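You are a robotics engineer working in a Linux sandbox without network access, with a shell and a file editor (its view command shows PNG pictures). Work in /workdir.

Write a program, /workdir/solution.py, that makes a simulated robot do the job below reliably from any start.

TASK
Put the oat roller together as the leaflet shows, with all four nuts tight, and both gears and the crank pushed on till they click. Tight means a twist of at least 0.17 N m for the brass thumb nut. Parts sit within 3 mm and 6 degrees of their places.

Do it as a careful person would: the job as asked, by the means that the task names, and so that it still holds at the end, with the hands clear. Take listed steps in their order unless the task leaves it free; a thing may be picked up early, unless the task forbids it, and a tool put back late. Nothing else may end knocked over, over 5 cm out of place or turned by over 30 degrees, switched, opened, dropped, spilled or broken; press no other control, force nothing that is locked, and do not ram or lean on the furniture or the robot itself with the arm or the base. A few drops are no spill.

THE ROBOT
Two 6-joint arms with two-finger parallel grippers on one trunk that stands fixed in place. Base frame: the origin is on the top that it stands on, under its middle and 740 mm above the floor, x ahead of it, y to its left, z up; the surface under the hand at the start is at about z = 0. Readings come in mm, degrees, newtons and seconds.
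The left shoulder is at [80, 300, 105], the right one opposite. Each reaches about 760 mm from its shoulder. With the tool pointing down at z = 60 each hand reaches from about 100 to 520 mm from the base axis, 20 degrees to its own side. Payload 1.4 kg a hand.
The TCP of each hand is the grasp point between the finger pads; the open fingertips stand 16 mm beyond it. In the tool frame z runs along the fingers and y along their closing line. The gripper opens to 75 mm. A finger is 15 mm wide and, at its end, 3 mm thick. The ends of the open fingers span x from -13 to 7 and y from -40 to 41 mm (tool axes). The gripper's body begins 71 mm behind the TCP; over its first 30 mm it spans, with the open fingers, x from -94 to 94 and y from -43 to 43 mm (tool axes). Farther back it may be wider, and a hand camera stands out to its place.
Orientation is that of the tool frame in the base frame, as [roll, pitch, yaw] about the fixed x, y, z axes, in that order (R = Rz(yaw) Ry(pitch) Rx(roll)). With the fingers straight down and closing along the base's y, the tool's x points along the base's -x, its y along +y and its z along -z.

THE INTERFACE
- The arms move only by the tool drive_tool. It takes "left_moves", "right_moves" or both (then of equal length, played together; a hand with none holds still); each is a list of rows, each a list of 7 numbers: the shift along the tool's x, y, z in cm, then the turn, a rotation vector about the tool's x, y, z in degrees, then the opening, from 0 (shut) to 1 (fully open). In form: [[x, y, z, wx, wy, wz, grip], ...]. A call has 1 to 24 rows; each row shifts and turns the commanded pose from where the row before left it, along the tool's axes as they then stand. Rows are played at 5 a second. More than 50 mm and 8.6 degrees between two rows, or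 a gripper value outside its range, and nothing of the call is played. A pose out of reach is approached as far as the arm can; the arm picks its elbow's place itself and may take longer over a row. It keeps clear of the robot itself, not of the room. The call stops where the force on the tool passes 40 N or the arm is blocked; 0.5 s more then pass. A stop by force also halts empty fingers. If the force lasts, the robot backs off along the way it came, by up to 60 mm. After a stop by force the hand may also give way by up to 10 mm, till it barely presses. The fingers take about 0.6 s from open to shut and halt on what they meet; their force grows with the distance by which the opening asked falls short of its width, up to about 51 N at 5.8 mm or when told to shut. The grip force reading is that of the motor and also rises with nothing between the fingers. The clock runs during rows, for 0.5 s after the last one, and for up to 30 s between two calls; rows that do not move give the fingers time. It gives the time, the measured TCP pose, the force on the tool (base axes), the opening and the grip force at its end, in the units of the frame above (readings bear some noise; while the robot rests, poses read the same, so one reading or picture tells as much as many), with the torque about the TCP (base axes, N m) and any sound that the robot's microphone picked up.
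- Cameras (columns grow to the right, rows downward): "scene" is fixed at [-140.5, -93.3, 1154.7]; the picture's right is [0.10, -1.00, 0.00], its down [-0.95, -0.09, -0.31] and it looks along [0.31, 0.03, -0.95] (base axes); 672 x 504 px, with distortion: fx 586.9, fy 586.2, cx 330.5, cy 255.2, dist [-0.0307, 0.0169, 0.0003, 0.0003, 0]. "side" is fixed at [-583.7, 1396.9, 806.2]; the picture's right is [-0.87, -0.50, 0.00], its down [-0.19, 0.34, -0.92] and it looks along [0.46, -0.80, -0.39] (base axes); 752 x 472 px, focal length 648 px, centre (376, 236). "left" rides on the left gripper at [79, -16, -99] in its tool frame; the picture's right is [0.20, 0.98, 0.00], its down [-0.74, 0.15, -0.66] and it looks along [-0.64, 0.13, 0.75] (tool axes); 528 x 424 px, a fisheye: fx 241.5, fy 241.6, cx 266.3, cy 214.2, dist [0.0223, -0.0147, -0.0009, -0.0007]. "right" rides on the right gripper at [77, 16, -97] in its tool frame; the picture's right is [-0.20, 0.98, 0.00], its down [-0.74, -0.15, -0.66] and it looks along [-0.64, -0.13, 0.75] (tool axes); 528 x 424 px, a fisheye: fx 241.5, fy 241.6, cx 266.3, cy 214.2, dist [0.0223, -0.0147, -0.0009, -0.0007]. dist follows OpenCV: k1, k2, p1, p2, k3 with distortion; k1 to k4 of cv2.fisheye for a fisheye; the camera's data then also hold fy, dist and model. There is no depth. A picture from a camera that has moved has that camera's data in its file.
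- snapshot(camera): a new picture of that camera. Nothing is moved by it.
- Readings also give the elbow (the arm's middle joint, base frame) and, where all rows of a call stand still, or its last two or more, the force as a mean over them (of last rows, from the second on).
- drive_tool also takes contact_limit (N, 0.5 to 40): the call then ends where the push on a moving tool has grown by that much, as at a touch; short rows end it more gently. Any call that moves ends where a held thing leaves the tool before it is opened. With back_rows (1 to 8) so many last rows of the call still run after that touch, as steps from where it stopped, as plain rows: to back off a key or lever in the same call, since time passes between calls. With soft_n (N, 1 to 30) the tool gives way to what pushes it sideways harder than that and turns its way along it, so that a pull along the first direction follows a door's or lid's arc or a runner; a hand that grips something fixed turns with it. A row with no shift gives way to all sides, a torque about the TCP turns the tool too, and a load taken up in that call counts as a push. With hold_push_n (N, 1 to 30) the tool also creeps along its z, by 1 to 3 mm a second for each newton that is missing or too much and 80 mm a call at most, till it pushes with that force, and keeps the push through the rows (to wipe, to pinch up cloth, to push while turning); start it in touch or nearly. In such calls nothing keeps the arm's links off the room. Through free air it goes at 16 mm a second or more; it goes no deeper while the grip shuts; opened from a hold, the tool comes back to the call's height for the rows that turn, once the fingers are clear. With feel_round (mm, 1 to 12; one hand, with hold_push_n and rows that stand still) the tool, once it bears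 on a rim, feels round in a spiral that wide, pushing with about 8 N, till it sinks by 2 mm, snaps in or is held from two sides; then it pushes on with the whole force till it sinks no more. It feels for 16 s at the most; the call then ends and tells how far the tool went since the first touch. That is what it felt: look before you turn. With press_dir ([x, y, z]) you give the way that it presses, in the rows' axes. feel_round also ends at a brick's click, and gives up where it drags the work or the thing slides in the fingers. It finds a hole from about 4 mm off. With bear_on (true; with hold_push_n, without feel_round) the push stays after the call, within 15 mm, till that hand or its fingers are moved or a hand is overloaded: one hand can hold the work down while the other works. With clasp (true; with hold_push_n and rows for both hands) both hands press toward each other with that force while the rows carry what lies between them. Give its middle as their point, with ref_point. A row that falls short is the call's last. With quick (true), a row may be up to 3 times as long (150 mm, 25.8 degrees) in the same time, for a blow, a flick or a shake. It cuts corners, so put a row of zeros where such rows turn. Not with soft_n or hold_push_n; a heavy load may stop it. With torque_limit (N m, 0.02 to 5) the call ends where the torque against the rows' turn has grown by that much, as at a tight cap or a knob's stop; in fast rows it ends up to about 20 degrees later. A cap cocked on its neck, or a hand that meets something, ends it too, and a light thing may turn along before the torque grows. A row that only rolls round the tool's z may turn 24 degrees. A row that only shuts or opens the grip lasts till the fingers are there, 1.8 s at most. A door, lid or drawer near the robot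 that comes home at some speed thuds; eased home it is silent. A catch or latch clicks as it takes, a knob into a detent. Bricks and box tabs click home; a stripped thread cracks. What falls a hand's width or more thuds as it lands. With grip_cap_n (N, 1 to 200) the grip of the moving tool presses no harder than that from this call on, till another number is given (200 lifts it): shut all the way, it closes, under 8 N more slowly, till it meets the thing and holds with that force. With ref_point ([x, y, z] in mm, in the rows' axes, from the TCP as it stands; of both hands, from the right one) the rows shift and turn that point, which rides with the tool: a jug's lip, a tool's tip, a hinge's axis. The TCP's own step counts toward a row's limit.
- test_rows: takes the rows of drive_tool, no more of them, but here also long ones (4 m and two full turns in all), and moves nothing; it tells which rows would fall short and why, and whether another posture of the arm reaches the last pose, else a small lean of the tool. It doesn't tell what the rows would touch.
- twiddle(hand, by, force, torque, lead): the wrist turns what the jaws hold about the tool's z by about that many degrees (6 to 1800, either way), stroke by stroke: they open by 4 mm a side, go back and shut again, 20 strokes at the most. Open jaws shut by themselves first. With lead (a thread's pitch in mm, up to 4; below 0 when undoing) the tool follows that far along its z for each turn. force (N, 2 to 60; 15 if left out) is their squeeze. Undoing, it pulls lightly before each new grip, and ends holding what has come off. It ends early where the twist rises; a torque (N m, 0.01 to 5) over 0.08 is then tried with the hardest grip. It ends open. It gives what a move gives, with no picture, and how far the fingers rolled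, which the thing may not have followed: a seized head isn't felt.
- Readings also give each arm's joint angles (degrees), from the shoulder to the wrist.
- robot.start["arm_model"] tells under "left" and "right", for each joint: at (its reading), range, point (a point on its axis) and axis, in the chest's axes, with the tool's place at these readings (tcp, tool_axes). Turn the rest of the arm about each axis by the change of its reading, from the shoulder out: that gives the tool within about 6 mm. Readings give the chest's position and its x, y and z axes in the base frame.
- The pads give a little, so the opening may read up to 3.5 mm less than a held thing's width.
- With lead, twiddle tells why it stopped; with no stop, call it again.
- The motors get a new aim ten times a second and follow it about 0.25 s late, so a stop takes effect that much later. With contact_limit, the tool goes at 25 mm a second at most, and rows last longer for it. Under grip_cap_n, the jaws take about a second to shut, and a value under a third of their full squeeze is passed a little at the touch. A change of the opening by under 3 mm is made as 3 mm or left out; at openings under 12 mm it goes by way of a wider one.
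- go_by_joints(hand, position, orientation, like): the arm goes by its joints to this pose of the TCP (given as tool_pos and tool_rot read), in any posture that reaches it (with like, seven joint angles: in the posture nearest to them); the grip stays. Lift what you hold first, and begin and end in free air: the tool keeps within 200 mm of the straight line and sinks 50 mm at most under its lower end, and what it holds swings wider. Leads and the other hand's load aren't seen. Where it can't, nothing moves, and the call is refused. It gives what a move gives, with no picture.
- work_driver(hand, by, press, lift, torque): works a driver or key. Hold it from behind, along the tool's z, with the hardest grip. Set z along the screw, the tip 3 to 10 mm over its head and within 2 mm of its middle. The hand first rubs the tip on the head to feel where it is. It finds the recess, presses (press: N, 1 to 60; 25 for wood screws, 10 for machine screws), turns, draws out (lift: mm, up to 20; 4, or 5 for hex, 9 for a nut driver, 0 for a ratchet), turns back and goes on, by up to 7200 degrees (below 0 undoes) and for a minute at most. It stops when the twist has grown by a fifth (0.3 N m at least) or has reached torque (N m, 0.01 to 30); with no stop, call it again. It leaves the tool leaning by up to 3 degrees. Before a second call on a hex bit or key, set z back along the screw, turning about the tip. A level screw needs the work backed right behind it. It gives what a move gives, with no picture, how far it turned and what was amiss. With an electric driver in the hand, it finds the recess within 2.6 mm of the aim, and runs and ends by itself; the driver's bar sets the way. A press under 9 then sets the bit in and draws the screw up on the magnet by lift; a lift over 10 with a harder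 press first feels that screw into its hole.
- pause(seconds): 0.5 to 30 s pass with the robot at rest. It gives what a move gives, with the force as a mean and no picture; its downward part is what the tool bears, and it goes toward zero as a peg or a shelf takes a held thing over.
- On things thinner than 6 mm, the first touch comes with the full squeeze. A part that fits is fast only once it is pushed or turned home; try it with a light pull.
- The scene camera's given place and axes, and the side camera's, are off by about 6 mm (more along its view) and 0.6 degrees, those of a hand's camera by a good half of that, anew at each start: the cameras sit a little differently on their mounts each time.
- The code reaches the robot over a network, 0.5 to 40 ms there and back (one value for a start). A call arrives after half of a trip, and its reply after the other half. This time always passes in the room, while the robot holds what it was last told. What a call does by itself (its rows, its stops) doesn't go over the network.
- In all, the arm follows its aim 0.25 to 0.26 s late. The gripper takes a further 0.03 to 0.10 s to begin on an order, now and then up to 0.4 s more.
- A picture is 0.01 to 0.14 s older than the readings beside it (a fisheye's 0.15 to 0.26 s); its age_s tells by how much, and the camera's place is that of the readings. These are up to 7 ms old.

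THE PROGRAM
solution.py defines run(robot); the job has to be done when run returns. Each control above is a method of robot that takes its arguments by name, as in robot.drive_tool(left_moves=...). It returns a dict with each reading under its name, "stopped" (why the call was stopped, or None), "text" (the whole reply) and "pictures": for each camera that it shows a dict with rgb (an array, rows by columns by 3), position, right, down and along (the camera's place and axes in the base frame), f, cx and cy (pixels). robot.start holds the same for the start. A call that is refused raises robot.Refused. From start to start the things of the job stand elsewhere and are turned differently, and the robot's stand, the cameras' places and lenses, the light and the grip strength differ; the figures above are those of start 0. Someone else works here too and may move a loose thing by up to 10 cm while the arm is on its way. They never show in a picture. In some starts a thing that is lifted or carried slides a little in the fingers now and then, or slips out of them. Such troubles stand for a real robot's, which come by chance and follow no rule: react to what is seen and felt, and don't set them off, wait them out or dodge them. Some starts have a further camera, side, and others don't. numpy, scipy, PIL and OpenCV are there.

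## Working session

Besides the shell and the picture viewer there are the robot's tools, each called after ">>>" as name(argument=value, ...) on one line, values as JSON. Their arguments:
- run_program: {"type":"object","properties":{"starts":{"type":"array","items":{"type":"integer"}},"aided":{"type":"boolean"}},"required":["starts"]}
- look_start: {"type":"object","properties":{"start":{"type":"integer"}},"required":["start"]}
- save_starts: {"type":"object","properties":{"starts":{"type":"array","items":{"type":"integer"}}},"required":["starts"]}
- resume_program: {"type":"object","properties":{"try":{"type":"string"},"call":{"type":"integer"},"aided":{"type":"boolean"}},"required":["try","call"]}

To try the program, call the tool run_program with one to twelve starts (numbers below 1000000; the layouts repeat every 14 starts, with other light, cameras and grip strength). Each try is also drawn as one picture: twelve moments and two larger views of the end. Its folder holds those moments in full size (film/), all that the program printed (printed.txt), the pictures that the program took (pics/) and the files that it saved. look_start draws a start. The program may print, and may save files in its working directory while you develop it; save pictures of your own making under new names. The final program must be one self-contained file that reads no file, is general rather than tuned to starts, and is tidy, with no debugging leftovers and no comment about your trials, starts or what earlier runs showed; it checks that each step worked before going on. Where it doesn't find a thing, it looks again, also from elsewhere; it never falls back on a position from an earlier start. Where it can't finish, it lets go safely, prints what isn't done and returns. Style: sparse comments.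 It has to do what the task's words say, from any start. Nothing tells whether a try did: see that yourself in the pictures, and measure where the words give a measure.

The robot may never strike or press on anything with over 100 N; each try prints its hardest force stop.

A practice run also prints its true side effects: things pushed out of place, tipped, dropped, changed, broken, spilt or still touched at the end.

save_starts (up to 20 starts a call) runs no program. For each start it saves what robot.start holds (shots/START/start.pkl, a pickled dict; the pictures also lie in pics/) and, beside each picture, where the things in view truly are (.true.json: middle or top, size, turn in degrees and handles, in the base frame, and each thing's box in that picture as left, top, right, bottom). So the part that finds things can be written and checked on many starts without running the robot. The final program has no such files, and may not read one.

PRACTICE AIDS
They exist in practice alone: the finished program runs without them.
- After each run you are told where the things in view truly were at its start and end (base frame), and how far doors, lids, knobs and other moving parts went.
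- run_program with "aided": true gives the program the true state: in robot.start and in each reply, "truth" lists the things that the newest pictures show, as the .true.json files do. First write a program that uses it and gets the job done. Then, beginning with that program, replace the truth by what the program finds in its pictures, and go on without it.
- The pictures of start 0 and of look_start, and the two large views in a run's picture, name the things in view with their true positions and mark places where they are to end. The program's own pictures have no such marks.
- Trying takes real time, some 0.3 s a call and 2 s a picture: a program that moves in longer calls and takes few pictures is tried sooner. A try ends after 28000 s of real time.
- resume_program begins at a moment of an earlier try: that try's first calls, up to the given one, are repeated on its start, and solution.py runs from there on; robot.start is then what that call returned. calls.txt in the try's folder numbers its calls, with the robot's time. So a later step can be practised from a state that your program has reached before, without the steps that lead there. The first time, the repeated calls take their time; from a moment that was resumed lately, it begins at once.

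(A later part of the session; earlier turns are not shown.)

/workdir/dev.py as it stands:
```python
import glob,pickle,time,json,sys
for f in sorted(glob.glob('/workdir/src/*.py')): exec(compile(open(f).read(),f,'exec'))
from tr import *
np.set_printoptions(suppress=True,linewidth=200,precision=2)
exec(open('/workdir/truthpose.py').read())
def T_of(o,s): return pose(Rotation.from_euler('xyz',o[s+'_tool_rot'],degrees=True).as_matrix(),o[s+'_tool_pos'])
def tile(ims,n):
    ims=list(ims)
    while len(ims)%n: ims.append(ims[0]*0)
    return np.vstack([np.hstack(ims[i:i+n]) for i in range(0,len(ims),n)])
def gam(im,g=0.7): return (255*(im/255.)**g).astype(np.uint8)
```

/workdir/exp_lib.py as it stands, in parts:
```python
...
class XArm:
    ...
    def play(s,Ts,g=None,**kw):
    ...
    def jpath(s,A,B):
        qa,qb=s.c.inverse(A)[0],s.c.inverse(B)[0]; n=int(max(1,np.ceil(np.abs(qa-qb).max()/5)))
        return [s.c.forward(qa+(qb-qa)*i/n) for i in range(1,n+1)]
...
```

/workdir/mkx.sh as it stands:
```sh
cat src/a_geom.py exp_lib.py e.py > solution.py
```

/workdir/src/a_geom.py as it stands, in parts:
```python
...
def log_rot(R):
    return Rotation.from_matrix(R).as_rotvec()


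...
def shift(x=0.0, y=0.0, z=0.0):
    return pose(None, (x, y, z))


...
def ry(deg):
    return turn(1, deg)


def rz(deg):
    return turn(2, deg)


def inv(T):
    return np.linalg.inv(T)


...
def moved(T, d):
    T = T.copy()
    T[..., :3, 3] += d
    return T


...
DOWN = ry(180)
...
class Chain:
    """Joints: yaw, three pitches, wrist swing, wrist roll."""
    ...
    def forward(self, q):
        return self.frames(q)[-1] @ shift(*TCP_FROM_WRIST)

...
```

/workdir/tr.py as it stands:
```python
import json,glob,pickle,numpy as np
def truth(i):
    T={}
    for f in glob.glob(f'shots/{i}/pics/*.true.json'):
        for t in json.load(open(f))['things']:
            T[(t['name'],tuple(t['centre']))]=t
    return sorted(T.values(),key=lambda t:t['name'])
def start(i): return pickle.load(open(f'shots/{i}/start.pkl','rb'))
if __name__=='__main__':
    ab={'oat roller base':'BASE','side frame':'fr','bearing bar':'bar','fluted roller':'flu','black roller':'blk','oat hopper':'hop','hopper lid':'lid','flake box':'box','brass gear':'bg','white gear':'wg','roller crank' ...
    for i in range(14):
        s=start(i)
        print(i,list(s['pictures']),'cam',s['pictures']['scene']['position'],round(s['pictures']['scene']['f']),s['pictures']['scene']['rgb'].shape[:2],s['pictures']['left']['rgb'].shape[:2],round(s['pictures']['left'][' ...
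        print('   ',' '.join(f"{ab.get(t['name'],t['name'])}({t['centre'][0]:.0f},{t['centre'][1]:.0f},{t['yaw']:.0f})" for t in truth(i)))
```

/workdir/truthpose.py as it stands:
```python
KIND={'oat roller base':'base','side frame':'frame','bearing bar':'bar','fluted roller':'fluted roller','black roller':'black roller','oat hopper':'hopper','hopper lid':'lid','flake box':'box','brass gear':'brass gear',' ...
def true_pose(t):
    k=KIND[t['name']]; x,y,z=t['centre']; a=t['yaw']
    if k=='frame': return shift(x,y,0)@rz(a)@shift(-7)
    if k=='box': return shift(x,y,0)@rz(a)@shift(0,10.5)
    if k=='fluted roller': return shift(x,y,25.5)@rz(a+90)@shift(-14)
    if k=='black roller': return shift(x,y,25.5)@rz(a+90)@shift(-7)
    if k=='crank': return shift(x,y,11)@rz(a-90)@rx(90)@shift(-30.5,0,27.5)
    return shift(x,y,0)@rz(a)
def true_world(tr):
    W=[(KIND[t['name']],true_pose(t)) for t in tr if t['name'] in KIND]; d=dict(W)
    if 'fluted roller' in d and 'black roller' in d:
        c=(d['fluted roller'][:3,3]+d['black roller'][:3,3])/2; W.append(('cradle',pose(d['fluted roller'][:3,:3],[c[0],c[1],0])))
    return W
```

>>> run_program(starts=[0,14])

```text
start 0: the program ran to its end; ended at 117 s after 132 calls; force stops 0; side effects: none; picture: runs/005_start0/film.png
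truly, at the start (base frame, mm): oat roller base middle [205.0, -101.0, 62.0], turned 3.0 degrees; side frame middle [300.0, 202.0, 41.0], turned -70.0 degrees; bearing bar middle [394.0, 218.0, 11.0], turned -4.0 degrees; side frame middle [124.0, 23.0, 41.0], turned 73.0 degrees; bearing bar middle [230.0, 408.0, 11.0], turned -134.0 degrees; fluted roller middle [275.0, -310.0, 26.0], turned -169.0 degrees; black roller middle [333.0, -292.0, 26.0], turned -169.0 degrees; oat hopper middle [429.0, -135.0, 38.0], turned 166.0 degrees; hopper lid middle [290.0, -485.0, 17.0], turned -42.0 degrees; flake box middle [473.0, 33.0, 20.0], turned -166.0 degrees; brass gear middle [190.0, -245.0, 6.0], turned 75.0 degrees; white gear middle [477.0, -321.0, 6.0], turned 146.0 degrees; roller crank middle [127.0, -444.0, 11.0], turned 2.0 degrees; brass thumb nut middle [343.0, 98.0, 8.0], turned 111.0 degrees; brass thumb nut middle [253.0, 102.0, 8.0], turned 91.0 degrees; brass thumb nut middle [256.0, 324.0, 8.0], turned 29.0 degrees
truly, at the end (base frame, mm): oat roller base middle [205.0, -101.0, 62.0], turned 3.0 degrees; side frame middle [300.0, 202.0, 41.0], turned -70.0 degrees; bearing bar middle [394.0, 218.0, 11.0], turned -4.0 degrees; side frame middle [124.0, 23.0, 41.0], turned 73.0 degrees; bearing bar middle [230.0, 408.0, 11.0], turned -134.0 degrees; fluted roller middle [275.0, -310.0, 26.0], turned -169.0 degrees; black roller middle [333.0, -292.0, 26.0], turned -169.0 degrees; oat hopper middle [429.0, -135.0, 38.0], turned 166.0 degrees; hopper lid middle [290.0, -485.0, 17.0], turned -42.0 degrees; flake box middle [473.0, 33.0, 20.0], turned -166.0 degrees; brass gear middle [190.0, -245.0, 6.0], turned 75.0 degrees; white gear middle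 [477.0, -321.0, 6.0], turned 146.0 degrees; roller crank middle [127.0, -444.0, 11.0], turned 2.0 degrees; brass thumb nut middle [343.0, 98.0, 8.0], turned 111.0 degrees; brass thumb nut middle [253.0, 102.0, 8.0], turned 91.0 degrees; brass thumb nut middle [256.0, 324.0, 8.0], turned 29.0 degrees
clock: 58.4
left_tool_pos: [397.5, 298.2, 133.0]
left_tool_rot: [-179.9, -0.1, -179.8]
left_force: [0.5, -0.3, 0.2]
left_wrist_torque: [-0.01, 0.02, 0.02]
left_opening: 75.0
left_finger_force: 0.0
left_joint angles: [0.2, 25.0, 0.0, 72.3, 82.9, 89.9, 0.4]
left_elbow: [190.9, 298.9, 344.1]
right_tool_pos: [430.9, -234.5, 167.9]
right_tool_rot: [179.9, 25.0, -169.9]
right_force: [-1.1, -2.4, -2.0]
right_wrist_torque: [0.03, -0.06, -0.01]
right_opening: 75.0
right_finger_force: 0.1
right_joint angles: [10.0, 10.0, 0.0, 84.9, 60.1, 89.9, -0.1]
right_elbow: [125.0, -289.0, 364.8]
right joints allow a turn about the tool's z of: [120.0, -120.0]
chest position: [-0.1, -0.1, 104.8]
chest axes: [[1.0, 0.0, 0.0], [0.0, 1.0, 0.0], [0.0, 0.0, 1.0]]

start 14: the program ran to its end; ended at 115 s after 132 calls; force stops 0; side effects: none; picture: runs/005_start14/film.png
truly, at the start (base frame, mm): oat roller base middle [205.0, -101.0, 62.0], turned 3.0 degrees; side frame middle [300.0, 202.0, 41.0], turned -70.0 degrees; bearing bar middle [394.0, 218.0, 11.0], turned -4.0 degrees; side frame middle [124.0, 23.0, 41.0], turned 73.0 degrees; bearing bar middle [230.0, 408.0, 11.0], turned -134.0 degrees; fluted roller middle [275.0, -310.0, 26.0], turned -169.0 degrees; black roller middle [333.0, -292.0, 26.0], turned -169.0 degrees; oat hopper middle [429.0, -135.0, 38.0], turned 166.0 degrees; hopper lid middle [290.0, -485.0, 17.0], turned -42.0 degrees;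 flake box middle [473.0, 33.0, 20.0], turned -166.0 degrees; brass gear middle [190.0, -245.0, 6.0], turned 75.0 degrees; white gear middle [477.0, -321.0, 6.0], turned 146.0 degrees; roller crank middle [127.0, -444.0, 11.0], turned 2.0 degrees; brass thumb nut middle [343.0, 98.0, 8.0], turned 111.0 degrees; brass thumb nut middle [253.0, 102.0, 8.0], turned 91.0 degrees; brass thumb nut middle [256.0, 324.0, 8.0], turned 29.0 degrees
truly, at the end (base frame, mm): oat roller base middle [205.0, -101.0, 62.0], turned 3.0 degrees; side frame middle [300.0, 202.0, 41.0], turned -70.0 degrees; bearing bar middle [394.0, 218.0, 11.0], turned -4.0 degrees; side frame middle [124.0, 23.0, 41.0], turned 73.0 degrees; bearing bar middle [230.0, 408.0, 11.0], turned -134.0 degrees; fluted roller middle [275.0, -310.0, 26.0], turned -169.0 degrees; black roller middle [333.0, -292.0, 26.0], turned -169.0 degrees; oat hopper middle [429.0, -135.0, 38.0], turned 166.0 degrees; hopper lid middle [290.0, -485.0, 17.0], turned -42.0 degrees; flake box middle [473.0, 33.0, 20.0], turned -166.0 degrees; brass gear middle [190.0, -245.0, 6.0], turned 75.0 degrees; white gear middle [477.0, -321.0, 6.0], turned 146.0 degrees; roller crank middle [127.0, -444.0, 11.0], turned 2.0 degrees; brass thumb nut middle [343.0, 98.0, 8.0], turned 111.0 degrees; brass thumb nut middle [253.0, 102.0, 8.0], turned 91.0 degrees; brass thumb nut middle [256.0, 324.0, 8.0], turned 29.0 degrees
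clock: 57.3
left_tool_pos: [397.5, 298.0, 132.8]
left_tool_rot: [-179.9, -0.1, -179.8]
left_force: [0.0, 0.0, 0.3]
left_wrist_torque: [0.01, 0.0, 0.01]
left_opening: 75.0
left_finger_force: 0.2
left_joint angles: [0.2, 25.0, 0.0, 72.3, 82.9, 89.9, 0.4]
left_elbow: [190.9, 299.0, 344.2]
right_tool_pos: [431.0, -235.1, 167.5]
right_tool_rot: [180.0, 25.1, -169.8]
right_force: [-2.3, -0.9, -0.8]
right_wrist_torque: [0.02, -0.04, 0.03]
right_opening: 75.0
right_finger_force: 0.0
right_joint angles: [9.9, 9.9, 0.0, 85.0, 60.0, 89.8, -0.3]
right_elbow: [124.0, -289.0, 365.1]
right joints allow a turn about the tool's z of: [120.0, -120.0]
chest position: [0.0, 0.1, 105.0]
chest axes: [[1.0, 0.0, 0.0], [0.0, 1.0, 0.0], [0.0, 0.0, 1.0]]
```

>>> save_starts(starts=[14,15,16,17,18,19,20,21,22,23,24,25,26,27])

```text
shots/14: start.pkl, pics/000_scene.true.json, pics/000_right.true.json, pics/000_left.true.json, pics/000_side.true.json
shots/15: start.pkl, pics/000_scene.true.json, pics/000_right.true.json, pics/000_left.true.json, pics/000_side.true.json
shots/16: start.pkl, pics/000_scene.true.json, pics/000_right.true.json, pics/000_left.true.json, pics/000_side.true.json
shots/17: start.pkl, pics/000_scene.true.json, pics/000_right.true.json, pics/000_left.true.json, pics/000_side.true.json
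shots/18: start.pkl, pics/000_scene.true.json, pics/000_right.true.json, pics/000_left.true.json, pics/000_side.true.json
shots/19: start.pkl, pics/000_scene.true.json, pics/000_right.true.json, pics/000_left.true.json, pics/000_side.true.json
shots/20: start.pkl, pics/000_scene.true.json, pics/000_right.true.json, pics/000_left.true.json, pics/000_side.true.json
shots/21: start.pkl, pics/000_scene.true.json, pics/000_right.true.json, pics/000_left.true.json, pics/000_side.true.json
shots/22: start.pkl, pics/000_scene.true.json, pics/000_right.true.json, pics/000_left.true.json, pics/000_side.true.json
shots/23: start.pkl, pics/000_scene.true.json, pics/000_right.true.json, pics/000_left.true.json, pics/000_side.true.json
shots/24: start.pkl, pics/000_scene.true.json, pics/000_right.true.json, pics/000_left.true.json, pics/000_side.true.json
shots/25: start.pkl, pics/000_scene.true.json, pics/000_right.true.json, pics/000_left.true.json, pics/000_side.true.json
shots/26: start.pkl, pics/000_scene.true.json, pics/000_right.true.json, pics/000_left.true.json, pics/000_side.true.json
shots/27: start.pkl, pics/000_scene.true.json, pics/000_right.true.json, pics/000_left.true.json, pics/000_side.true.json
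```

```bash
cd /workdir; cat > t2.py <<'E'
exec(open('dev.py').read())
for run in ('005_start0','005_start14'):
    D=pickle.load(open(f'runs/{run}/fr.pkl','rb'))
    for side in ('right','left'):
        d=[x for x in D if x[1]==side]; c=Chain(side)
        E=np.array([x[2]-x[3] for x in d]); tau=[]
        for x in d:
            T=c.forward(x[3]); D6=c.forward(x[3]+1e-3*np.eye(6))
            Jv=(D6[:,:3,3]-T[:3,3])/1e-3*57.3/1000; Jw=np.array([log_rot(r[:3,:3]@T[:3,:3].T) for r in D6])/1e-3*57.3
            tau.append(Jv@x[5]+Jw@x[6])
        tau=np.array(tau)
        if run.endswith('t0') and side=='right':
            for x,e,t in zip(d,E,tau): print(x[0][:3],np.round(x[2][0],2),e,t)
        print(run,side,'up',E[5:11].mean(0),'down',E[20:30].mean(0),'k',np.array([np.polyfit(np.radians(E[:,j]),tau[:,j],1)[0] for j in range(6)]))
for i in (0,14,1,15,7,21): s=start(i); print(i,s['pictures']['scene']['position'],s['pictures']['scene']['f'],s['left_tool_pos'],[t['centre'] for t in truth(i)][:3])
E
python3 t2.py
```

```text
sta 10.0 [-0.14 -0.26  0.01  0.05  0.04 -0.13] [-0.18  0.24  0.41  0.22  0.09 -0.05]
sta 10.15 [-0.27 -0.3   0.3  -0.1  -0.12 -0.18] [-0.15 -0.41 -1.21 -0.86  0.06  0.02]
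sta 10.3 [-0.11 -0.05 -0.02  0.16  0.13 -0.24] [-0.01  0.42  0.6   0.33 -0.01  0.01]
sta 10.45 [-0.21  0.08 -0.1   0.21  0.02  0.02] [-0.18 -0.46 -0.91 -0.55  0.11 -0.03]
sta 10.6 [ 0.11  0.21 -0.49  0.46  0.38  0.19] [-0.31 -0.46 -1.33 -0.95  0.14 -0.02]
sta 10.75 [-0.09  0.11 -0.19  0.25  0.04 -0.11] [-0.52 -0.36 -0.41 -0.13  0.23 -0.06]
sta 10.9 [ 0.02  0.24 -0.36  0.36 -0.17 -0.13] [-0.12 -0.43 -1.36 -1.07  0.04 -0.03]
sta 11.05 [ 0.01  0.19 -0.21  0.06  0.1   0.  ] [-0.32  0.61  1.43  0.94  0.17 -0.08]
sta 11.2 [-0.14  0.02 -0.09  0.18 -0.15 -0.17] [-0.16 -0.16 -0.25 -0.16  0.06 -0.03]
sta 11.35 [ 0.08  0.08 -0.02  0.24  0.15  0.09] [ 0.26 -0.32 -0.39 -0.17 -0.11  0.  ]
sta 11.5 [ 0.03  0.11 -0.05  0.2  -0.08 -0.09] [-0.07  0.28  1.03  0.74  0.03 -0.02]
sta 11.35 [-0.1   0.03 -0.15  0.1  -0.36  0.01] [-0.04  0.61  1.05  0.55  0.02  0.02]
sta 11.2 [-0.02  0.1  -0.15 -0.02  0.13  0.03] [ 0.41 -0.3  -0.85 -0.59 -0.17  0.07]
sta 11.05 [-0.16 -0.01 -0.13 -0.24 -0.28 -0.25] [ 0.15  0.31  0.32  0.08 -0.08  0.  ]
sta 10.9 [-0.06  0.2  -0.39  0.14  0.05 -0.12] [ 0.27  0.99  1.09  0.34 -0.1   0.04]
sta 10.75 [-0.19  0.03 -0.11 -0.07 -0.36 -0.39] [-0.1   0.38  1.08  0.8  -0.    0.  ]
sta 10.6 [ 0.13 -0.11 -0.   -0.21  0.08 -0.07] [ 0.23  0.35  0.38  0.14 -0.12  0.04]
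sta 10.45 [ 0.06 -0.22  0.28 -0.27  0.14 -0.19] [ 0.01 -0.26 -1.16 -0.91  0.    0.  ]
sta 10.3 [-0.09 -0.18 -0.01 -0.32 -0.17 -0.03] [-0.04  0.21  0.01 -0.12  0.02  0.02]
sta 10.15 [-0.07 -0.04 -0.01 -0.25 -0.24 -0.45] [ 0.14 -0.02  0.19  0.2  -0.04  0.04]
sta 10.0 [-0.04  0.06 -0.06 -0.21 -0.04 -0.31] [ 0.26 -0.36 -1.42 -1.12 -0.08  0.03]
sta 9.85 [-0.18 -0.06  0.16 -0.41 -0.33 -0.15] [ 0.41  0.2   0.61  0.46 -0.19  0.02]
sta 9.7 [ 0.12  0.23 -0.35  0.11 -0.04  0.13] [ 0.19  0.02 -0.28 -0.28 -0.05  0.01]
sta 9.55 [-0.19 -0.    0.05 -0.25 -0.36 -0.22] [ 0.19  0.28  0.76  0.57 -0.11  0.1 ]
sta 9.4 [ 0.    0.2  -0.34  0.21  0.   -0.05] [-0.09 -0.3  -1.31 -1.06  0.04 -0.01]
sta 9.25 [-0.15 -0.   -0.09 -0.12 -0.29 -0.35] [ 0.16 -0.19 -0.31 -0.16 -0.09  0.03]
sta 9.1 [ 0.    0.07 -0.18 -0.03  0.06 -0.21] [ 0.2  -0.92 -1.57 -0.89 -0.04 -0.06]
sta 8.95 [-0.03 -0.38  0.57 -0.43 -0.17 -0.07] [ 0.25  0.47  1.18  0.83 -0.09  0.01]
sta 8.8 [ 0.06 -0.3   0.46 -0.44  0.16  0.  ] [ 0.12  0.13  0.47  0.41 -0.03  0.02]
sta 8.65 [-0.07 -0.23  0.16 -0.22 -0.    0.05] [-0.11 -0.59 -1.61 -1.16  0.04  0.04]
sta 8.5 [-0.15 -0.04 -0.1   0.04 -0.13 -0.21] [-0.18 -0.45 -1.27 -0.9   0.05 -0.03]
sta 8.65 [-0.03  0.13 -0.04  0.01  0.14  0.07] [ 0.03 -0.6  -0.85 -0.41 -0.04  0.03]
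sta 8.8 [ 0.1   0.27 -0.54  0.38  0.4   0.03] [-0.06 -0.17 -0.81 -0.68  0.   -0.03]
sta 8.95 [-0.09  0.34 -0.64  0.45 -0.09 -0.13] [ 0.27 -0.   -0.31 -0.29 -0.16  0.01]
sta 9.1 [ 0.26  0.24 -0.52  0.42  0.34  0.27] [ 0.05 -0.12 -0.39 -0.29 -0.04  0.  ]
sta 9.25 [ 0.04  0.35 -0.71  0.43 -0.16  0.08] [-0.02 -0.22 -0.37 -0.2   0.    0.01]
sta 9.4 [ 0.26  0.39 -0.53  0.32  0.22  0.36] [-0.04 -0.25 -0.67 -0.48  0.04 -0.02]
sta 9.55 [ 0.22  0.45 -0.53  0.36  0.33  0.14] [-0.12 -0.04 -0.23 -0.19  0.07 -0.03]
sta 9.7 [-0.02  0.29 -0.36  0.36  0.05  0.1 ] [-0.23 -0.14  0.44  0.51  0.08 -0.02]
sta 9.85 [ 0.19  0.07 -0.07  0.09  0.35  0.  ] [-0.32  0.46  0.62  0.28  0.13 -0.04]
sta 10.0 [ 0.01  0.25 -0.36  0.41  0.06 -0.08] [-0.32 -0.56 -0.5  -0.13  0.12 -0.06]
jum 13.0 [-0.04  0.41 -0.55  0.39  0.04 -0.09] [-0.23  0.2   0.66  0.46  0.06 -0.04]
sti 13.0 [-0.06  0.24 -0.43  0.22 -0.04 -0.12] [-0.17  0.24  0.48  0.29  0.06 -0.02]
jum 10.0 [-0.25 -0.34  0.24 -0.3  -0.36 -0.14] [ 0.19 -0.77 -1.51 -0.93 -0.06  0.02]
sti 10.0 [-0.22 -0.33  0.2  -0.28 -0.35 -0.11] [-0.07 -0.01 -0.25 -0.22  0.01  0.04]
jum 7.0 [-0.26 -0.02 -0.04 -0.28 -0.43 -0.43] [0.06 0.91 1.05 0.45 0.03 0.03]
sti 7.0 [-0.24 -0.02 -0.01 -0.31 -0.42 -0.42] [ 0.39  0.15  0.24  0.14 -0.15  0.04]
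jum 10.0 [-0.05 -0.08  0.38 -0.31 -0.08  0.04] [-0.04 -0.47 -1.39 -1.03 -0.03 -0.01]
sti 10.0 [-0.06 -0.19  0.47 -0.28 -0.13 -0.06] [-0.13  0.27  0.71  0.51  0.06  0.01]
jum 10.9 [-0.09 -0.02  0.34  0.02 -0.17 -0.14] [-0.38  0.68  1.61  1.06  0.14 -0.06]
sti 10.9 [-0.08 -0.11  0.45 -0.19 -0.16 -0.13] [ 0.49  0.07  0.53  0.47 -0.21  0.02]
jum 10.0 [-0.11  0.01 -0.06 -0.05 -0.15 -0.1 ] [ 0.29  0.32  0.65  0.41 -0.1   0.06]
sti 10.0 [-0.13 -0.07  0.15 -0.18 -0.26 -0.12] [-0.15  0.38  0.52  0.26  0.06 -0.  ]
jum 9.1 [ 0.01 -0.07 -0.03 -0.43 -0.25 -0.2 ] [ 0.28 -0.03 -0.11 -0.07 -0.14  0.05]
sti 9.1 [ 0.04 -0.11  0.15 -0.47 -0.23 -0.17] [-0.23  0.34  0.38  0.17  0.14 -0.02]
jum 10.0 [ 0.09  0.26  0.   -0.06 -0.1  -0.  ] [-0.32 -0.31 -0.14  0.06  0.15 -0.06]
sti 10.0 [ 0.09  0.26  0.01 -0.06 -0.06  0.08] [-0.72 -0.31 -0.06  0.18  0.34 -0.13]
slo 13.0 [ 0.01  0.27 -0.17  0.06  0.16 -0.05] [ 0.27 -0.47 -0.55 -0.15 -0.11 -0.  ]
slo 10.0 [-0.16  0.04 -0.17  0.03 -0.35 -0.33] [-0.   -0.43 -0.99 -0.66  0.03  0.02]
slo 7.0 [-0.01  0.17  0.   -0.13 -0.26 -0.03] [-0.31 -0.36 -1.25 -0.98  0.12 -0.01]
slo 10.0 [ 0.04 -0.05  0.3  -0.25  0.16  0.13] [-0.83  0.55  0.85  0.41  0.35 -0.08]
005_start0 right up [-0.02  0.13 -0.15  0.21 -0.02 -0.07] down [-0.05 -0.04  0.04 -0.18 -0.1  -0.12] k [-22.78 -16.5   30.59 -18.81   6.89  -4.2 ]
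005_start0 left up [ 0.03  0.13 -0.3   0.34  0.07  0.06] down [-0.09 -0.07 -0.01 -0.01 -0.2  -0.03] k [-11.54 -29.52  29.71 -15.01   0.43  -1.27]
005_start14 right up [ 0.06  0.17 -0.17  0.21  0.06  0.09] down [-0.07 -0.1   0.08 -0.15 -0.15 -0.15] k [  7.96 -12.16  -3.02   2.49   3.91  -3.9 ]
005_start14 left up [-0.01  0.06 -0.01  0.14  0.09  0.07] down [-0.06 -0.09  0.06 -0.08 -0.16 -0.05] k [ 28.71 -55.5   71.93 -54.71   2.34 -15.  ]
0 [-140.5  -93.3 1154.7] 586.9 [397.6, 298.2, 133.0] [[394.0, 218.0, 11.0], [230.0, 408.0, 11.0], [333.0, -292.0, 26.0]]
14 [-145.3  -86.1 1153.2] 595.8 [397.6, 298.0, 132.8] [[394.0, 218.0, 11.0], [230.0, 408.0, 11.0], [333.0, -292.0, 26.0]]
1 [ 228.7  394.8 1161.3] 489.3 [398.2, 297.9, 133.7] [[589.0, 205.0, 11.0], [304.0, 498.0, 11.0], [157.0, 27.0, 26.0]]
15 [  73.4  353.7 1140.5] 564.4 [398.3, 298.0, 133.6] [[589.0, 205.0, 11.0], [304.0, 498.0, 11.0], [157.0, 27.0, 26.0]]
7 [-812.8 -169.4  941.7] 622.6 [389.0, 219.8, 131.6] [[345.0, 214.0, 11.0], [-65.0, 127.0, 11.0], [573.0, -262.0, 26.0]]
21 [ 662.9   55.4 1159.1] 547.5 [389.0, 219.6, 131.8] [[345.0, 214.0, 11.0], [-65.0, 127.0, 11.0], [573.0, -262.0, 26.0]]
```

```bash
cd /workdir; cat > t2.py <<'E'
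exec(open('dev.py').read())
for run in ('005_start0',):
    D=pickle.load(open(f'runs/{run}/fr.pkl','rb'))
    for side in ('right',):
        d=[x for x in D if x[1]==side]; c=Chain(side)
        for x in d:
            j=np.delete(x[4],2)
            print(x[0][:3],np.round(x[2][0],2),x[2]-j, x[3]-j, c.forward(x[3])[:3,3]-c.forward(j)[:3,3],c.forward(x[3])[:3,3]-c.forward(x[2])[:3,3])
E
python3 t2.py
```

```text
sta 10.0 [-0.1 -0.2 -0.1  0.1  0.1 -0.1] [ 0.04  0.06 -0.11  0.05  0.06  0.03] [0.23 0.15 0.15] [ 0.33  1.21 -1.53]
sta 10.15 [-0.25 -0.25  0.15  0.   -0.1  -0.2 ] [ 0.02  0.05 -0.15  0.1   0.02 -0.02] [0.15 0.13 0.37] [ 0.66  1.75 -0.38]
sta 10.3 [-0.1  0.  -0.1  0.2  0.1 -0.3] [ 0.01  0.05 -0.08  0.04 -0.03 -0.06] [0.14 0.15 0.09] [ 0.41  1.4  -0.25]
sta 10.45 [-0.25  0.15 -0.25  0.2   0.   -0.  ] [-0.04  0.07 -0.15 -0.01 -0.02 -0.02] [ 0.66 -0.1   0.38] [0.16 1.46 0.16]
sta 10.6 [ 0.1  0.2 -0.6  0.5  0.4  0.1] [-0.01 -0.01 -0.11  0.04  0.02 -0.09] [ 0.27 -0.15  0.64] [-0.07  0.23 -0.86]
sta 10.75 [-0.05  0.15 -0.25  0.3   0.   -0.1 ] [ 0.04  0.04 -0.06  0.05 -0.04  0.01] [-0.03  0.38  0.03] [ 0.11  0.81 -0.11]
sta 10.9 [ 0.   0.3 -0.4  0.4 -0.2 -0.2] [-0.02  0.06 -0.04  0.04 -0.03 -0.07] [ 0.06 -0.07 -0.16] [ 0.09 -0.5  -0.08]
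sta 11.05 [ 0.05  0.25 -0.35  0.1   0.2   0.1 ] [ 0.04  0.06 -0.14  0.04  0.1   0.1 ] [0.39 0.13 0.35] [-0.71  0.11  0.12]
sta 11.2 [-0.2  0.1 -0.2  0.3 -0.2 -0.2] [-0.06  0.08 -0.11  0.12 -0.05 -0.03] [ 0.01 -0.3  -0.02] [ 0.29  0.62 -0.21]
sta 11.35 [ 0.05  0.15 -0.15  0.3   0.2   0.1 ] [-0.03  0.07 -0.13  0.06  0.05  0.01] [ 0.37 -0.25  0.22] [0.9  0.05 0.54]
sta 11.5 [ 0.   0.2 -0.2  0.3  0.  -0.1] [-0.03  0.09 -0.15  0.1   0.08 -0.01] [ 0.28 -0.37  0.19] [ 0.62 -0.22  0.56]
sta 11.35 [-0.05  0.15 -0.35  0.2  -0.3   0.1 ] [ 0.05  0.12 -0.2   0.1   0.06  0.09] [0.36 0.28 0.25] [-0.1  -0.45 -0.46]
sta 11.2 [ 0.   0.2 -0.3  0.   0.1  0. ] [ 0.02  0.1  -0.15  0.02 -0.03 -0.03] [0.5  0.28 0.13] [-0.81  0.32 -0.21]
sta 11.05 [-0.15 -0.05 -0.15 -0.2  -0.2  -0.3 ] [ 0.01 -0.04 -0.02  0.04  0.08 -0.05] [-0.09 -0.23  0.33] [-1.51  0.11 -0.88]
sta 10.9 [-0.1  0.3 -0.5  0.2  0.  -0.1] [-0.04  0.1  -0.11  0.06 -0.05  0.02] [ 0.25 -0.06 -0.06] [-1.11  0.4  -0.68]
sta 10.75 [-0.15  0.05 -0.15 -0.1  -0.3  -0.4 ] [ 0.04  0.02 -0.04 -0.03  0.06 -0.01] [0.26 0.1  0.14] [-0.79  0.31 -0.41]
sta 10.6 [ 0.1  0.  -0.2 -0.1  0.  -0.1] [-0.03  0.11 -0.2   0.11 -0.08 -0.03] [0.35 0.1  0.28] [-0.67 -0.67 -0.86]
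sta 10.45 [ 0.05 -0.15  0.05 -0.1   0.1  -0.2 ] [-0.01  0.07 -0.23  0.17 -0.04 -0.01] [0.17 0.06 0.61] [ 0.06  0.16 -0.14]
sta 10.3 [-0.1 -0.2 -0.1 -0.3 -0.2 -0.1] [-0.01 -0.02 -0.09  0.02 -0.03 -0.07] [0.21 0.   0.6 ] [-1.19 -0.1  -1.45]
sta 10.15 [-0.05  0.05 -0.15 -0.2  -0.2  -0.4 ] [ 0.02  0.09 -0.14  0.05  0.04  0.05] [0.35 0.14 0.12] [-1.04 -0.05 -0.58]
sta 10.0 [ 0.   0.1 -0.2 -0.1  0.  -0.3] [ 0.04  0.04 -0.14  0.11  0.04  0.01] [0.06 0.19 0.44] [-1.17  0.21 -0.13]
sta 9.85 [-0.15 -0.05  0.05 -0.3  -0.3  -0.2 ] [ 0.03  0.01 -0.11  0.11  0.03 -0.05] [-0.06  0.08  0.46] [-1.1   0.18  0.09]
sta 9.7 [ 0.1  0.3 -0.5  0.2  0.   0.1] [-0.02  0.07 -0.15  0.09  0.04 -0.03] [ 0.27 -0.21  0.32] [-0.81 -1.14 -0.32]
sta 9.55 [-0.15  0.05 -0.05 -0.2  -0.4  -0.2 ] [ 0.04  0.05 -0.1   0.05 -0.04  0.02] [0.12 0.43 0.15] [-0.91  0.25 -0.05]
sta 9.4 [ 0.   0.2 -0.4  0.2  0.   0. ] [-0.   -0.   -0.06 -0.01 -0.    0.05] [0.25 0.07 0.41] [-0.5  -0.05 -0.31]
sta 9.25 [-0.15  0.05 -0.25  0.   -0.3  -0.3 ] [-0.    0.05 -0.16  0.12 -0.01  0.05] [0.07 0.04 0.4 ] [-0.87  0.26 -0.69]
sta 9.1 [ 0.   0.1 -0.3  0.   0.  -0.2] [-0.    0.03 -0.12  0.03 -0.06  0.01] [0.29 0.21 0.45] [-0.83  0.18 -0.6 ]
sta 8.95 [-0.05 -0.35  0.45 -0.4  -0.2  -0.1 ] [-0.02  0.03 -0.12  0.03 -0.03 -0.03] [ 0.3  -0.07  0.41] [ 0.62 -0.19  0.17]
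sta 8.8 [ 0.1 -0.2  0.3 -0.3  0.2  0. ] [ 0.04  0.1  -0.16  0.14  0.04 -0.  ] [0.05 0.15 0.08] [0.08 0.06 0.11]
sta 8.65 [-0.05 -0.15 -0.05 -0.1  -0.1   0.  ] [ 0.02  0.08 -0.21  0.12 -0.1  -0.05] [0.21 0.41 0.54] [-0.14  0.41 -0.87]
sta 8.5 [-0.2  0.  -0.2  0.1 -0.2 -0.2] [-0.05  0.04 -0.1   0.06 -0.07  0.01] [ 0.14 -0.12  0.25] [-0.24  0.77 -0.78]
sta 8.65 [-0.05  0.15 -0.15  0.1   0.2   0.1 ] [-0.02  0.02 -0.11  0.09  0.06  0.03] [ 0.08 -0.28  0.36] [-0.34  0.51  0.63]
sta 8.8 [ 0.1  0.3 -0.6  0.4  0.3  0. ] [-0.    0.03 -0.06  0.02 -0.1  -0.03] [0.12 0.28 0.13] [-0.62  0.36 -0.79]
sta 8.95 [-0.05  0.35 -0.75  0.5   0.   -0.1 ] [ 0.04  0.01 -0.11  0.05  0.09  0.03] [0.14 0.04 0.51] [-0.78  0.31 -0.83]
sta 9.1 [ 0.2  0.3 -0.6  0.5  0.3  0.3] [-0.06  0.06 -0.08  0.08 -0.04  0.03] [ 0.05 -0.27 -0.  ] [-0.13 -1.02 -0.8 ]
sta 9.25 [ 0.05  0.35 -0.75  0.4  -0.1   0.1 ] [ 0.01 -0.   -0.04 -0.03  0.06  0.02] [ 0.28 -0.04  0.29] [-0.87 -0.94 -1.19]
sta 9.4 [ 0.3  0.4 -0.6  0.3  0.2  0.4] [ 0.04  0.01 -0.07 -0.02 -0.02  0.04] [0.25 0.36 0.33] [-0.7  -1.55 -0.11]
sta 9.55 [ 0.25  0.45 -0.65  0.4   0.3   0.1 ] [ 0.03  0.   -0.12  0.04 -0.03 -0.04] [0.21 0.28 0.63] [-0.71 -0.75  0.35]
sta 9.7 [ 0.   0.3 -0.4  0.4  0.   0.1] [ 0.02  0.01 -0.04  0.04 -0.05 -0.  ] [-0.06  0.24  0.13] [-0.11  0.16  0.28]
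sta 9.85 [ 0.15  0.05 -0.15  0.2   0.4   0.  ] [-0.04 -0.02 -0.08  0.11  0.05 -0.  ] [-0.12 -0.43  0.46] [ 0.1  -0.22  0.19]
sta 10.0 [ 0.   0.3 -0.5  0.4  0.  -0.1] [-0.01  0.05 -0.14 -0.01 -0.06 -0.02] [0.54 0.2  0.49] [0.13 0.21 0.07]
jum 13.0 [ 0.   0.5 -0.6  0.4  0.  -0.1] [ 0.04  0.09 -0.05  0.01 -0.04 -0.01] [ 0.1   0.36 -0.29] [-0.84  0.22 -0.17]
sti 13.0 [ 0.   0.3 -0.5  0.2  0.  -0.1] [ 0.06  0.06 -0.07 -0.02  0.04  0.02] [0.34 0.34 0.01] [-0.94  0.12 -0.57]
jum 10.0 [-0.3 -0.3  0.1 -0.2 -0.3 -0.2] [-0.05  0.04 -0.14  0.1   0.06 -0.06] [ 0.2 -0.5  0.4] [-0.17  0.71 -1.13]
sti 10.0 [-0.2 -0.3  0.1 -0.2 -0.4 -0.2] [ 0.02  0.03 -0.1   0.08 -0.05 -0.09] [0.04 0.23 0.3 ] [-0.17  0.51 -1.23]
jum 7.0 [-0.3  0.  -0.1 -0.2 -0.4 -0.4] [-0.04  0.02 -0.06  0.08  0.03  0.03] [-0.07 -0.4   0.1 ] [-1.3   0.73 -0.95]
sti 7.0 [-0.3  0.  -0.1 -0.2 -0.5 -0.4] [-0.06  0.02 -0.09  0.11 -0.08  0.02] [-0.12 -0.21  0.22] [-1.3   0.63 -0.85]
jum 10.0 [-0.1  0.   0.2 -0.2 -0.1  0. ] [-0.05  0.08 -0.18  0.11 -0.02 -0.04] [ 0.32 -0.23  0.4 ] [0.13 0.11 1.27]
sti 10.0 [-0.1 -0.1  0.4 -0.3 -0.1  0. ] [-0.04  0.09 -0.07 -0.02  0.03  0.06] [ 0.45 -0.2  -0.16] [0.63 0.21 1.07]
jum 10.9 [ 0.   0.   0.3  0.  -0.1 -0.1] [ 0.09  0.02 -0.04 -0.02  0.07  0.04] [0.18 0.41 0.16] [1.29 0.4  1.72]
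sti 10.9 [-0.1  0.   0.3 -0.1 -0.1 -0.1] [-0.02  0.11 -0.15  0.09  0.06  0.03] [ 0.31 -0.25  0.04] [0.89 0.3  1.52]
jum 10.0 [-0.1  0.1 -0.2  0.  -0.2 -0.1] [ 0.01  0.09 -0.14  0.05 -0.05  0.  ] [0.34 0.29 0.13] [-0.47  0.31 -0.33]
sti 10.0 [-0.1  0.1 -0.1  0.  -0.2 -0.1] [ 0.03  0.17 -0.25  0.18  0.06  0.02] [0.3  0.13 0.09] [-0.17  0.21  0.17]
jum 9.1 [ 0.   0.  -0.2 -0.3 -0.2 -0.1] [-0.01  0.07 -0.17  0.13  0.05  0.1 ] [ 0.13 -0.13  0.33] [-1.63 -0.92 -1.2 ]
sti 9.1 [ 0.1  0.   0.  -0.3 -0.2 -0.1] [ 0.06  0.11 -0.15  0.17  0.03  0.07] [-0.13  0.33 -0.1 ] [-1.13 -1.02 -0.5 ]
jum 10.0 [ 0.1  0.3 -0.1  0.  -0.1  0.1] [ 0.01  0.04 -0.1   0.06  0.    0.1 ] [0.11 0.13 0.24] [-0.37 -0.99  1.57]
sti 10.0 [ 0.1  0.3 -0.1  0.   0.   0.1] [ 0.01  0.04 -0.11  0.06  0.06  0.02] [ 0.16 -0.06  0.24] [-0.37 -0.89  1.57]
slo 13.0 [ 0.   0.3 -0.2  0.   0.1 -0.1] [-0.01  0.03 -0.03 -0.06 -0.06 -0.05] [ 0.35  0.17 -0.01] [-0.64  0.32  0.73]
slo 10.0 [-0.1  0.1 -0.3  0.2 -0.3 -0.3] [ 0.06  0.06 -0.13  0.17  0.05  0.03] [-0.25  0.24  0.16] [-0.57  0.21 -0.63]
slo 7.0 [ 0.   0.2 -0.2  0.  -0.3  0. ] [ 0.01  0.03 -0.2   0.13 -0.04  0.03] [0.06 0.19 0.79] [-0.7  -0.77  0.85]
slo 10.0 [ 0.   0.   0.1 -0.1  0.1  0.1] [-0.04  0.05 -0.2   0.15 -0.06 -0.03] [ 0.13 -0.09  0.63] [0.03 0.11 1.07]
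```

```bash
cd /workdir; cat > e.py <<'E'
def run(robot):
    R=XArm(robot,'right'); D=[]
    T=shift(330,-200,120)@rz(20)@ry(-10)@DOWN
    R.play(R.jpath(R.cmd,T))
    def go(tag,Ts,**kw):
        o=R.play(Ts,**kw); E=inv(R.cmd)@R.T
        print(tag,np.round(R.T[:3,3]-R.cmd[:3,3],1),np.round(np.degrees(log_rot(E[:3,:3])),1),o['right_force'],o['clock'])
    for k in range(4): go('still',[T])
    for s in (0.01,0.1,0.4,2):
        for k in range(8):
            T=moved(T,[0,0,-s]); go(f'z{s}',[T])
    for k in range(6):
        Ts=[moved(T,[0,0,-i*.5]) for i in range(1,9)]; T=Ts[-1]; go('slow',Ts)
    for k in range(8):
        T=moved(T,[0,0.4,0]); go('y',[T])
    for k in range(6):
        T=moved(T,[0,0,-2]); go('lim',[T],contact_limit=20)
    for k in range(3):
        o=robot.pause(seconds=1); print(o['right_tool_pos'],o['right_force'])
    print([k for k in o if 'left' not in k])
E
sh mkx.sh
```

```text
(no output)
```

>>> run_program(starts=[0], aided=true)

```text
start 0: the program ran to its end; ended at 56 s after 60 calls; force stops 0; side effects: none; picture: runs/007_start0/film.png
truly, at the start (base frame, mm): oat roller base middle [205.0, -101.0, 62.0], turned 3.0 degrees; side frame middle [300.0, 202.0, 41.0], turned -70.0 degrees; bearing bar middle [394.0, 218.0, 11.0], turned -4.0 degrees; side frame middle [124.0, 23.0, 41.0], turned 73.0 degrees; bearing bar middle [230.0, 408.0, 11.0], turned -134.0 degrees; fluted roller middle [275.0, -310.0, 26.0], turned -169.0 degrees; black roller middle [333.0, -292.0, 26.0], turned -169.0 degrees; oat hopper middle [429.0, -135.0, 38.0], turned 166.0 degrees; hopper lid middle [290.0, -485.0, 17.0], turned -42.0 degrees; flake box middle [473.0, 33.0, 20.0], turned -166.0 degrees; brass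 gear middle [190.0, -245.0, 6.0], turned 75.0 degrees; white gear middle [477.0, -321.0, 6.0], turned 146.0 degrees; roller crank middle [127.0, -444.0, 11.0], turned 2.0 degrees; brass thumb nut middle [343.0, 98.0, 8.0], turned 111.0 degrees; brass thumb nut middle [253.0, 102.0, 8.0], turned 91.0 degrees; brass thumb nut middle [256.0, 324.0, 8.0], turned 29.0 degrees
truly, at the end (base frame, mm): oat roller base middle [205.0, -101.0, 62.0], turned 3.0 degrees; side frame middle [300.0, 202.0, 41.0], turned -70.0 degrees; bearing bar middle [394.0, 218.0, 11.0], turned -4.0 degrees; side frame middle [124.0, 23.0, 41.0], turned 73.0 degrees; bearing bar middle [230.0, 408.0, 11.0], turned -134.0 degrees; fluted roller middle [275.0, -310.0, 26.0], turned -169.0 degrees; black roller middle [333.0, -292.0, 26.0], turned -169.0 degrees; oat hopper middle [429.0, -135.0, 38.0], turned 166.0 degrees; hopper lid middle [290.0, -485.0, 17.0], turned -42.0 degrees; flake box middle [473.0, 33.0, 20.0], turned -166.0 degrees; brass gear middle [190.0, -245.0, 6.0], turned 75.0 degrees; white gear middle [477.0, -321.0, 6.0], turned 146.0 degrees; roller crank middle [127.0, -444.0, 11.0], turned 2.0 degrees; brass thumb nut middle [343.0, 98.0, 8.0], turned 111.0 degrees; brass thumb nut middle [253.0, 102.0, 8.0], turned 91.0 degrees; brass thumb nut middle [256.0, 324.0, 8.0], turned 29.0 degrees
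.6  0.5] [-0.3  0.2  0.1] [2.2, 0.3, 0.6] 17.1
z0.4 [-1.8  0.   0.7] [-0.3  0.2  0.1] [0.6, 0.1, 0.1] 17.8
z0.4 [-1.5  0.   0.2] [-0.3  0.1  0.1] [0.2, 0.1, 1.1] 18.6
z0.4 [-1.5  0.   0.6] [-0.3  0.1  0.1] [0.3, 0.8, 1.3] 19.3
z0.4 [-1.2  0.1  0.6] [-0.3  0.1  0.1] [0.1, 0.2, 0.4] 20.0
z0.4 [-1.2  0.1  0.9] [-0.3  0.1  0.1] [0.2, -0.5, 0.5] 20.7
z0.4 [-1.2  0.1  1.3] [-0.3  0.1  0.1] [0.1, -0.5, 1.2] 21.5
z0.4 [-0.7  0.2  1.3] [-0.3 -0.   0.1] [0.2, 0.1, 0.3] 22.2
z2 [0.2 0.3 0.9] [-0.3 -0.   0.2] [0.4, 0.1, 1.7] 22.9
z2 [-0.8  0.2  0.2] [-0.3  0.1  0.1] [0.6, 0.0, 0.0] 23.6
z2 [-1.   0.1  0.1] [-0.3  0.1  0.1] [2.2, -0.5, 1.1] 24.4
z2 [-0.8  0.2  0.3] [-0.3  0.1  0.1] [1.5, 0.2, 0.8] 25.1
z2 [-0.7  0.3  0.6] [-0.3 -0.   0.1] [-1.6, -0.1, 1.1] 25.8
z2 [-1.2  0.2 -0.7] [-0.3  0.1  0.1] [1.5, 0.8, 0.9] 26.6
z2 [-0.7 -0.1 -0.1] [-0.3 -0.   0.2] [-0.1, 0.0, 0.9] 27.3
z2 [-0.8 -0.2 -0.7] [-0.3 -0.   0.2] [0.4, 0.2, 0.6] 28.1
slow [0.3 0.1 0.7] [-0.3 -0.   0.1] [-0.8, 0.2, 1.0] 30.2
slow [-1.1 -0.6 -0.2] [-0.3  0.2  0.1] [1.0, 0.4, 0.4] 32.3
slow [-1.5 -0.6 -0.5] [-0.3  0.2  0.1] [0.2, -0.1, 0.5] 34.4
slow [-0.2  0.   0.5] [-0.3 -0.   0.1] [0.2, 0.4, 1.0] 36.6
slow [-0.7 -0.2 -0. ] [-0.3  0.1  0.1] [-0.4, -0.6, 0.9] 38.7
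slow [-1.7  0.  -0.9] [-0.3  0.1  0.1] [1.5, -0.6, 0.2] 40.8
y [-1.6 -0.5 -1. ] [-0.3  0.1  0.1] [-1.2, -0.5, -0.9] 41.5
y [-1.7 -0.3 -1.1] [-0.3  0.2  0.1] [-1.2, -1.0, -0.1] 42.3
y [-1.6 -0.7 -1.1] [-0.3  0.2  0.1] [-1.1, -1.1, -0.8] 43.0
y [-1.5 -0.6 -0.8] [-0.3  0.2  0. ] [-1.3, -0.4, -0.4] 43.8
y [-1.7 -0.  -1. ] [-0.3  0.2  0. ] [-1.7, -0.5, -1.1] 44.5
y [-1.6 -0.4 -1. ] [-0.3  0.2  0. ] [-1.6, -0.6, -0.6] 45.2
y [-1.6 -0.8 -1. ] [-0.3  0.2  0. ] [-0.9, -0.9, 0.2] 45.9
y [-1.5 -0.  -0. ] [-0.3  0.  -0. ] [-1.9, -0.7, -0.8] 46.6
lim [-1.9 -0.1 -0.1] [-0.3  0.  -0. ] [-0.5, -0.7, 0.8] 47.4
lim [-1.4  0.1  0.1] [-0.3  0.  -0. ] [2.4, 0.5, 0.7] 48.1
lim [-1.1  0.1  0.5] [-0.3 -0.   0.1] [0.1, -0.2, 1.6] 48.8
lim [-1.7 -0.  -0.3] [-0.3  0.  -0. ] [1.6, 0.2, 0.1] 49.6
lim [-2.  -0.2 -0.5] [-0.3  0.1  0.1] [1.1, 0.0, -0.1] 50.3
lim [-1.9 -0.1 -0.3] [-0.3  0.1  0.1] [2.3, 1.3, 0.7] 51.0
[328.0, -197.0, 63.4] [0.5, 0.8, 1.3]
[327.9, -197.0, 63.4] [0.5, 0.4, 0.5]
[327.9, -197.0, 63.3] [-0.1, -0.2, 1.5]
['stopped', 'text', 'clock', 'right_tool_pos', 'right_tool_rot', 'right_force', 'right_mean force', 'right_wrist_torque', 'right_opening', 'right_finger_force', 'right_joint angles', 'right_elbow', 'chest position', 'chest axes', 'truth', 'pictures']
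```

```bash
cd /workdir; tail -26 runs/004_start0/log.txt | cut -c1-230
```

```text
left t 85.9 cmd [400. 520.  50.] err [ 0.   0.5 -1.3] [ 0.   0.1 -0.1] F [-0.2, -0.4, 0.6] M [0.01, 0.02, 0.0] g 75.0 0.1 None []
left t 89.7 cmd [379.6 568.2 254. ] err [-0.2  0.8 -0.2] [-0.1  0.2 -0.2] F [1.4, 1.8, 0.7] M [-0.01, 0.04, -0.02] g 75.0 0.0 None []
right t 95.8 cmd [ 247. -142.  150.] err [-0.7  0.3  1.5] [-0.1 -0.2  0.1] F [0.4, 0.4, 0.2] M [-0.04, -0.01, -0.04] g 75.0 0.1 None []
right t 96.9 cmd [ 247. -142.  100.] err [-0.6 -0.3  1.9] [-0.  -0.3 -0. ] F [-0.2, 1.1, 0.5] M [0.02, -0.01, -0.01] g 75.0 0.1 None []
right t 98.9 cmd [ 247. -142.  100.] err [ 1.3 -3.   0.9] [-0.5 -0.5  0.4] F [2.7, -2.9, 0.1] M [0.44, 0.47, 0.01] g 6.0 51.3 None []
right t 100.0 cmd [ 249.6 -145.1  100. ] err [-0.7 -0.3  0.8] [0.2 0.1 0.3] F [0.1, -1.9, -0.5] M [0.41, 0.34, -0.06] g 5.8 50.8 None []
right t 101.1 cmd [ 252.1 -148.1  100. ] err [-2.   1.6  0.7] [ 0.6  0.5 -0.2] F [-0.6, 1.0, 0.8] M [0.04, 0.1, 0.02] g 5.8 51.4 None []
right t 102.3 cmd [ 254.7 -151.2  100. ] err [-4.2  4.4  0.7] [ 1.2  1.  -0.8] F [-3.6, 4.6, 0.3] M [-0.39, -0.35, 0.04] g 5.8 50.9 None []
right t 103.4 cmd [ 257.3 -154.3  100. ] err [-6.4  7.5  0.7] [ 1.8  1.5 -1.4] F [-5.4, 6.1, -0.1] M [-0.42, -0.53, 0.0] g 6.0 50.5 None []
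right t 104.5 cmd [ 259.9 -157.3  100. ] err [-8.7 10.4  0.7] [ 2.5  2.2 -2. ] F [-7.6, 7.5, -0.2] M [-0.61, -0.64, -0.02] g 6.1 50.8 None []
right t 105.6 cmd [ 262.4 -160.4  100. ] err [-10.8  13.1   0.7] [ 3.1  2.6 -2.5] F [-7.6, 10.6, -0.6] M [-0.81, -0.59, -0.07] g 6.5 51.2 None []
right t 106.8 cmd [ 265.  -163.4  100. ] err [-13.   15.5   0.9] [ 3.9  3.3 -2.8] F [-10.4, 11.4, 0.1] M [-0.76, -1.11, -0.04] g 6.8 51.2 None []
[{'name': 'oat roller base', 'centre': [205.0, -101.0, 62.0], 'size': [170.0, 144.0, 124.0], 'yaw': 3.0, 'tilt': 0, 'foot_top_z': [0.0, 125.0]}]
right t 107.9 cmd [ 265.  -163.4  104. ] err [-9.9 12.1 -2.6] [ 2.8  2.5 -2.3] F [-10.6, 6.0, -11.6] M [-0.49, -0.62, -0.03] g 6.3 51.2 None []
right t 109.1 cmd [ 265.  -163.4  108. ] err [-3.7  7.2 -5.6] [ 1.3  1.2 -1.4] F [-8.2, 1.9, -20.3] M [-0.41, -0.25, -0.07] g 5.8 50.9 None []
right t 110.2 cmd [ 265.  -163.4  112. ] err [ 0.9  6.3 -7.3] [ 1.1  0.  -1. ] F [-6.3, 0.6, -25.4] M [-0.42, -0.21, -0.06] g 5.8 50.2 None []
right t 111.3 cmd [ 265.  -163.4  116. ] err [ 4.2  5.3 -8. ] [ 0.8 -0.6 -0.8] F [-4.0, 0.7, -26.9] M [-0.5, -0.31, -0.05] g 5.8 51.8 None []
right t 112.5 cmd [ 265.  -163.4  120. ] err [ 6.2  5.  -7.7] [ 0.4 -1.1 -0.7] F [-4.4, -0.5, -27.8] M [-0.54, -0.39, -0.01] g 6.0 51.5 None []
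right t 113.6 cmd [ 265.  -163.4  124. ] err [ 7.7  4.6 -7.7] [ 0.2 -1.4 -0.6] F [-4.0, -0.4, -28.2] M [-0.57, -0.45, 0.01] g 6.3 51.1 None []
right t 114.7 cmd [ 265.  -163.4  128. ] err [ 8.4  3.9 -9.1] [ 0.1 -1.6 -0.5] F [-2.7, 0.0, -28.5] M [-0.56, -0.52, -0.06] g 6.5 51.0 None []
right t 115.8 cmd [ 265.  -163.4  132. ] err [11.2  2.7 -9.5] [-0.3 -2.2 -0.4] F [-3.5, -0.2, -29.4] M [-0.65, -0.6, 0.01] g 6.6 50.9 None []
right t 117.0 cmd [ 265.  -163.4  136. ] err [ 14.8   0.7 -10.1] [-0.9 -3.1 -0.2] F [-2.4, -1.2, -30.5] M [-0.74, -0.75, -0.03] g 6.8 51.2 None []
[{'name': 'oat roller base', 'centre': [239.0, -124.0, 76.0], 'size': [170.0, 144.0, 124.0], 'yaw': 7.0, 'tilt': 9, 'foot_top_z': [-2.0, 154.0]}]
right t 118.2 cmd [ 265.  -163.4  100. ] err [22.8 -6.1  2.8] [-1.9 -5.9  1.9] F [12.5, -9.6, 9.7] M [1.51, 1.11, -0.09] g 7.8 50.9 None []
right t 119.9 cmd [ 265.  -163.4  100. ] err [ 0.5 -0.4  0.9] [ 0.  -0.5  0.3] F [-0.6, -0.1, 0.0] M [-0.03, -0.03, -0.02] g 74.8 0.0 None []
right t 120.8 cmd [ 265.  -163.4  155. ] err [ 1.2 -1.8  0.8] [-0.1 -0.3  0.2] F [-1.6, -0.6, -2.2] M [-0.02, -0.03, -0.04] g 74.8 0.1 None []
```

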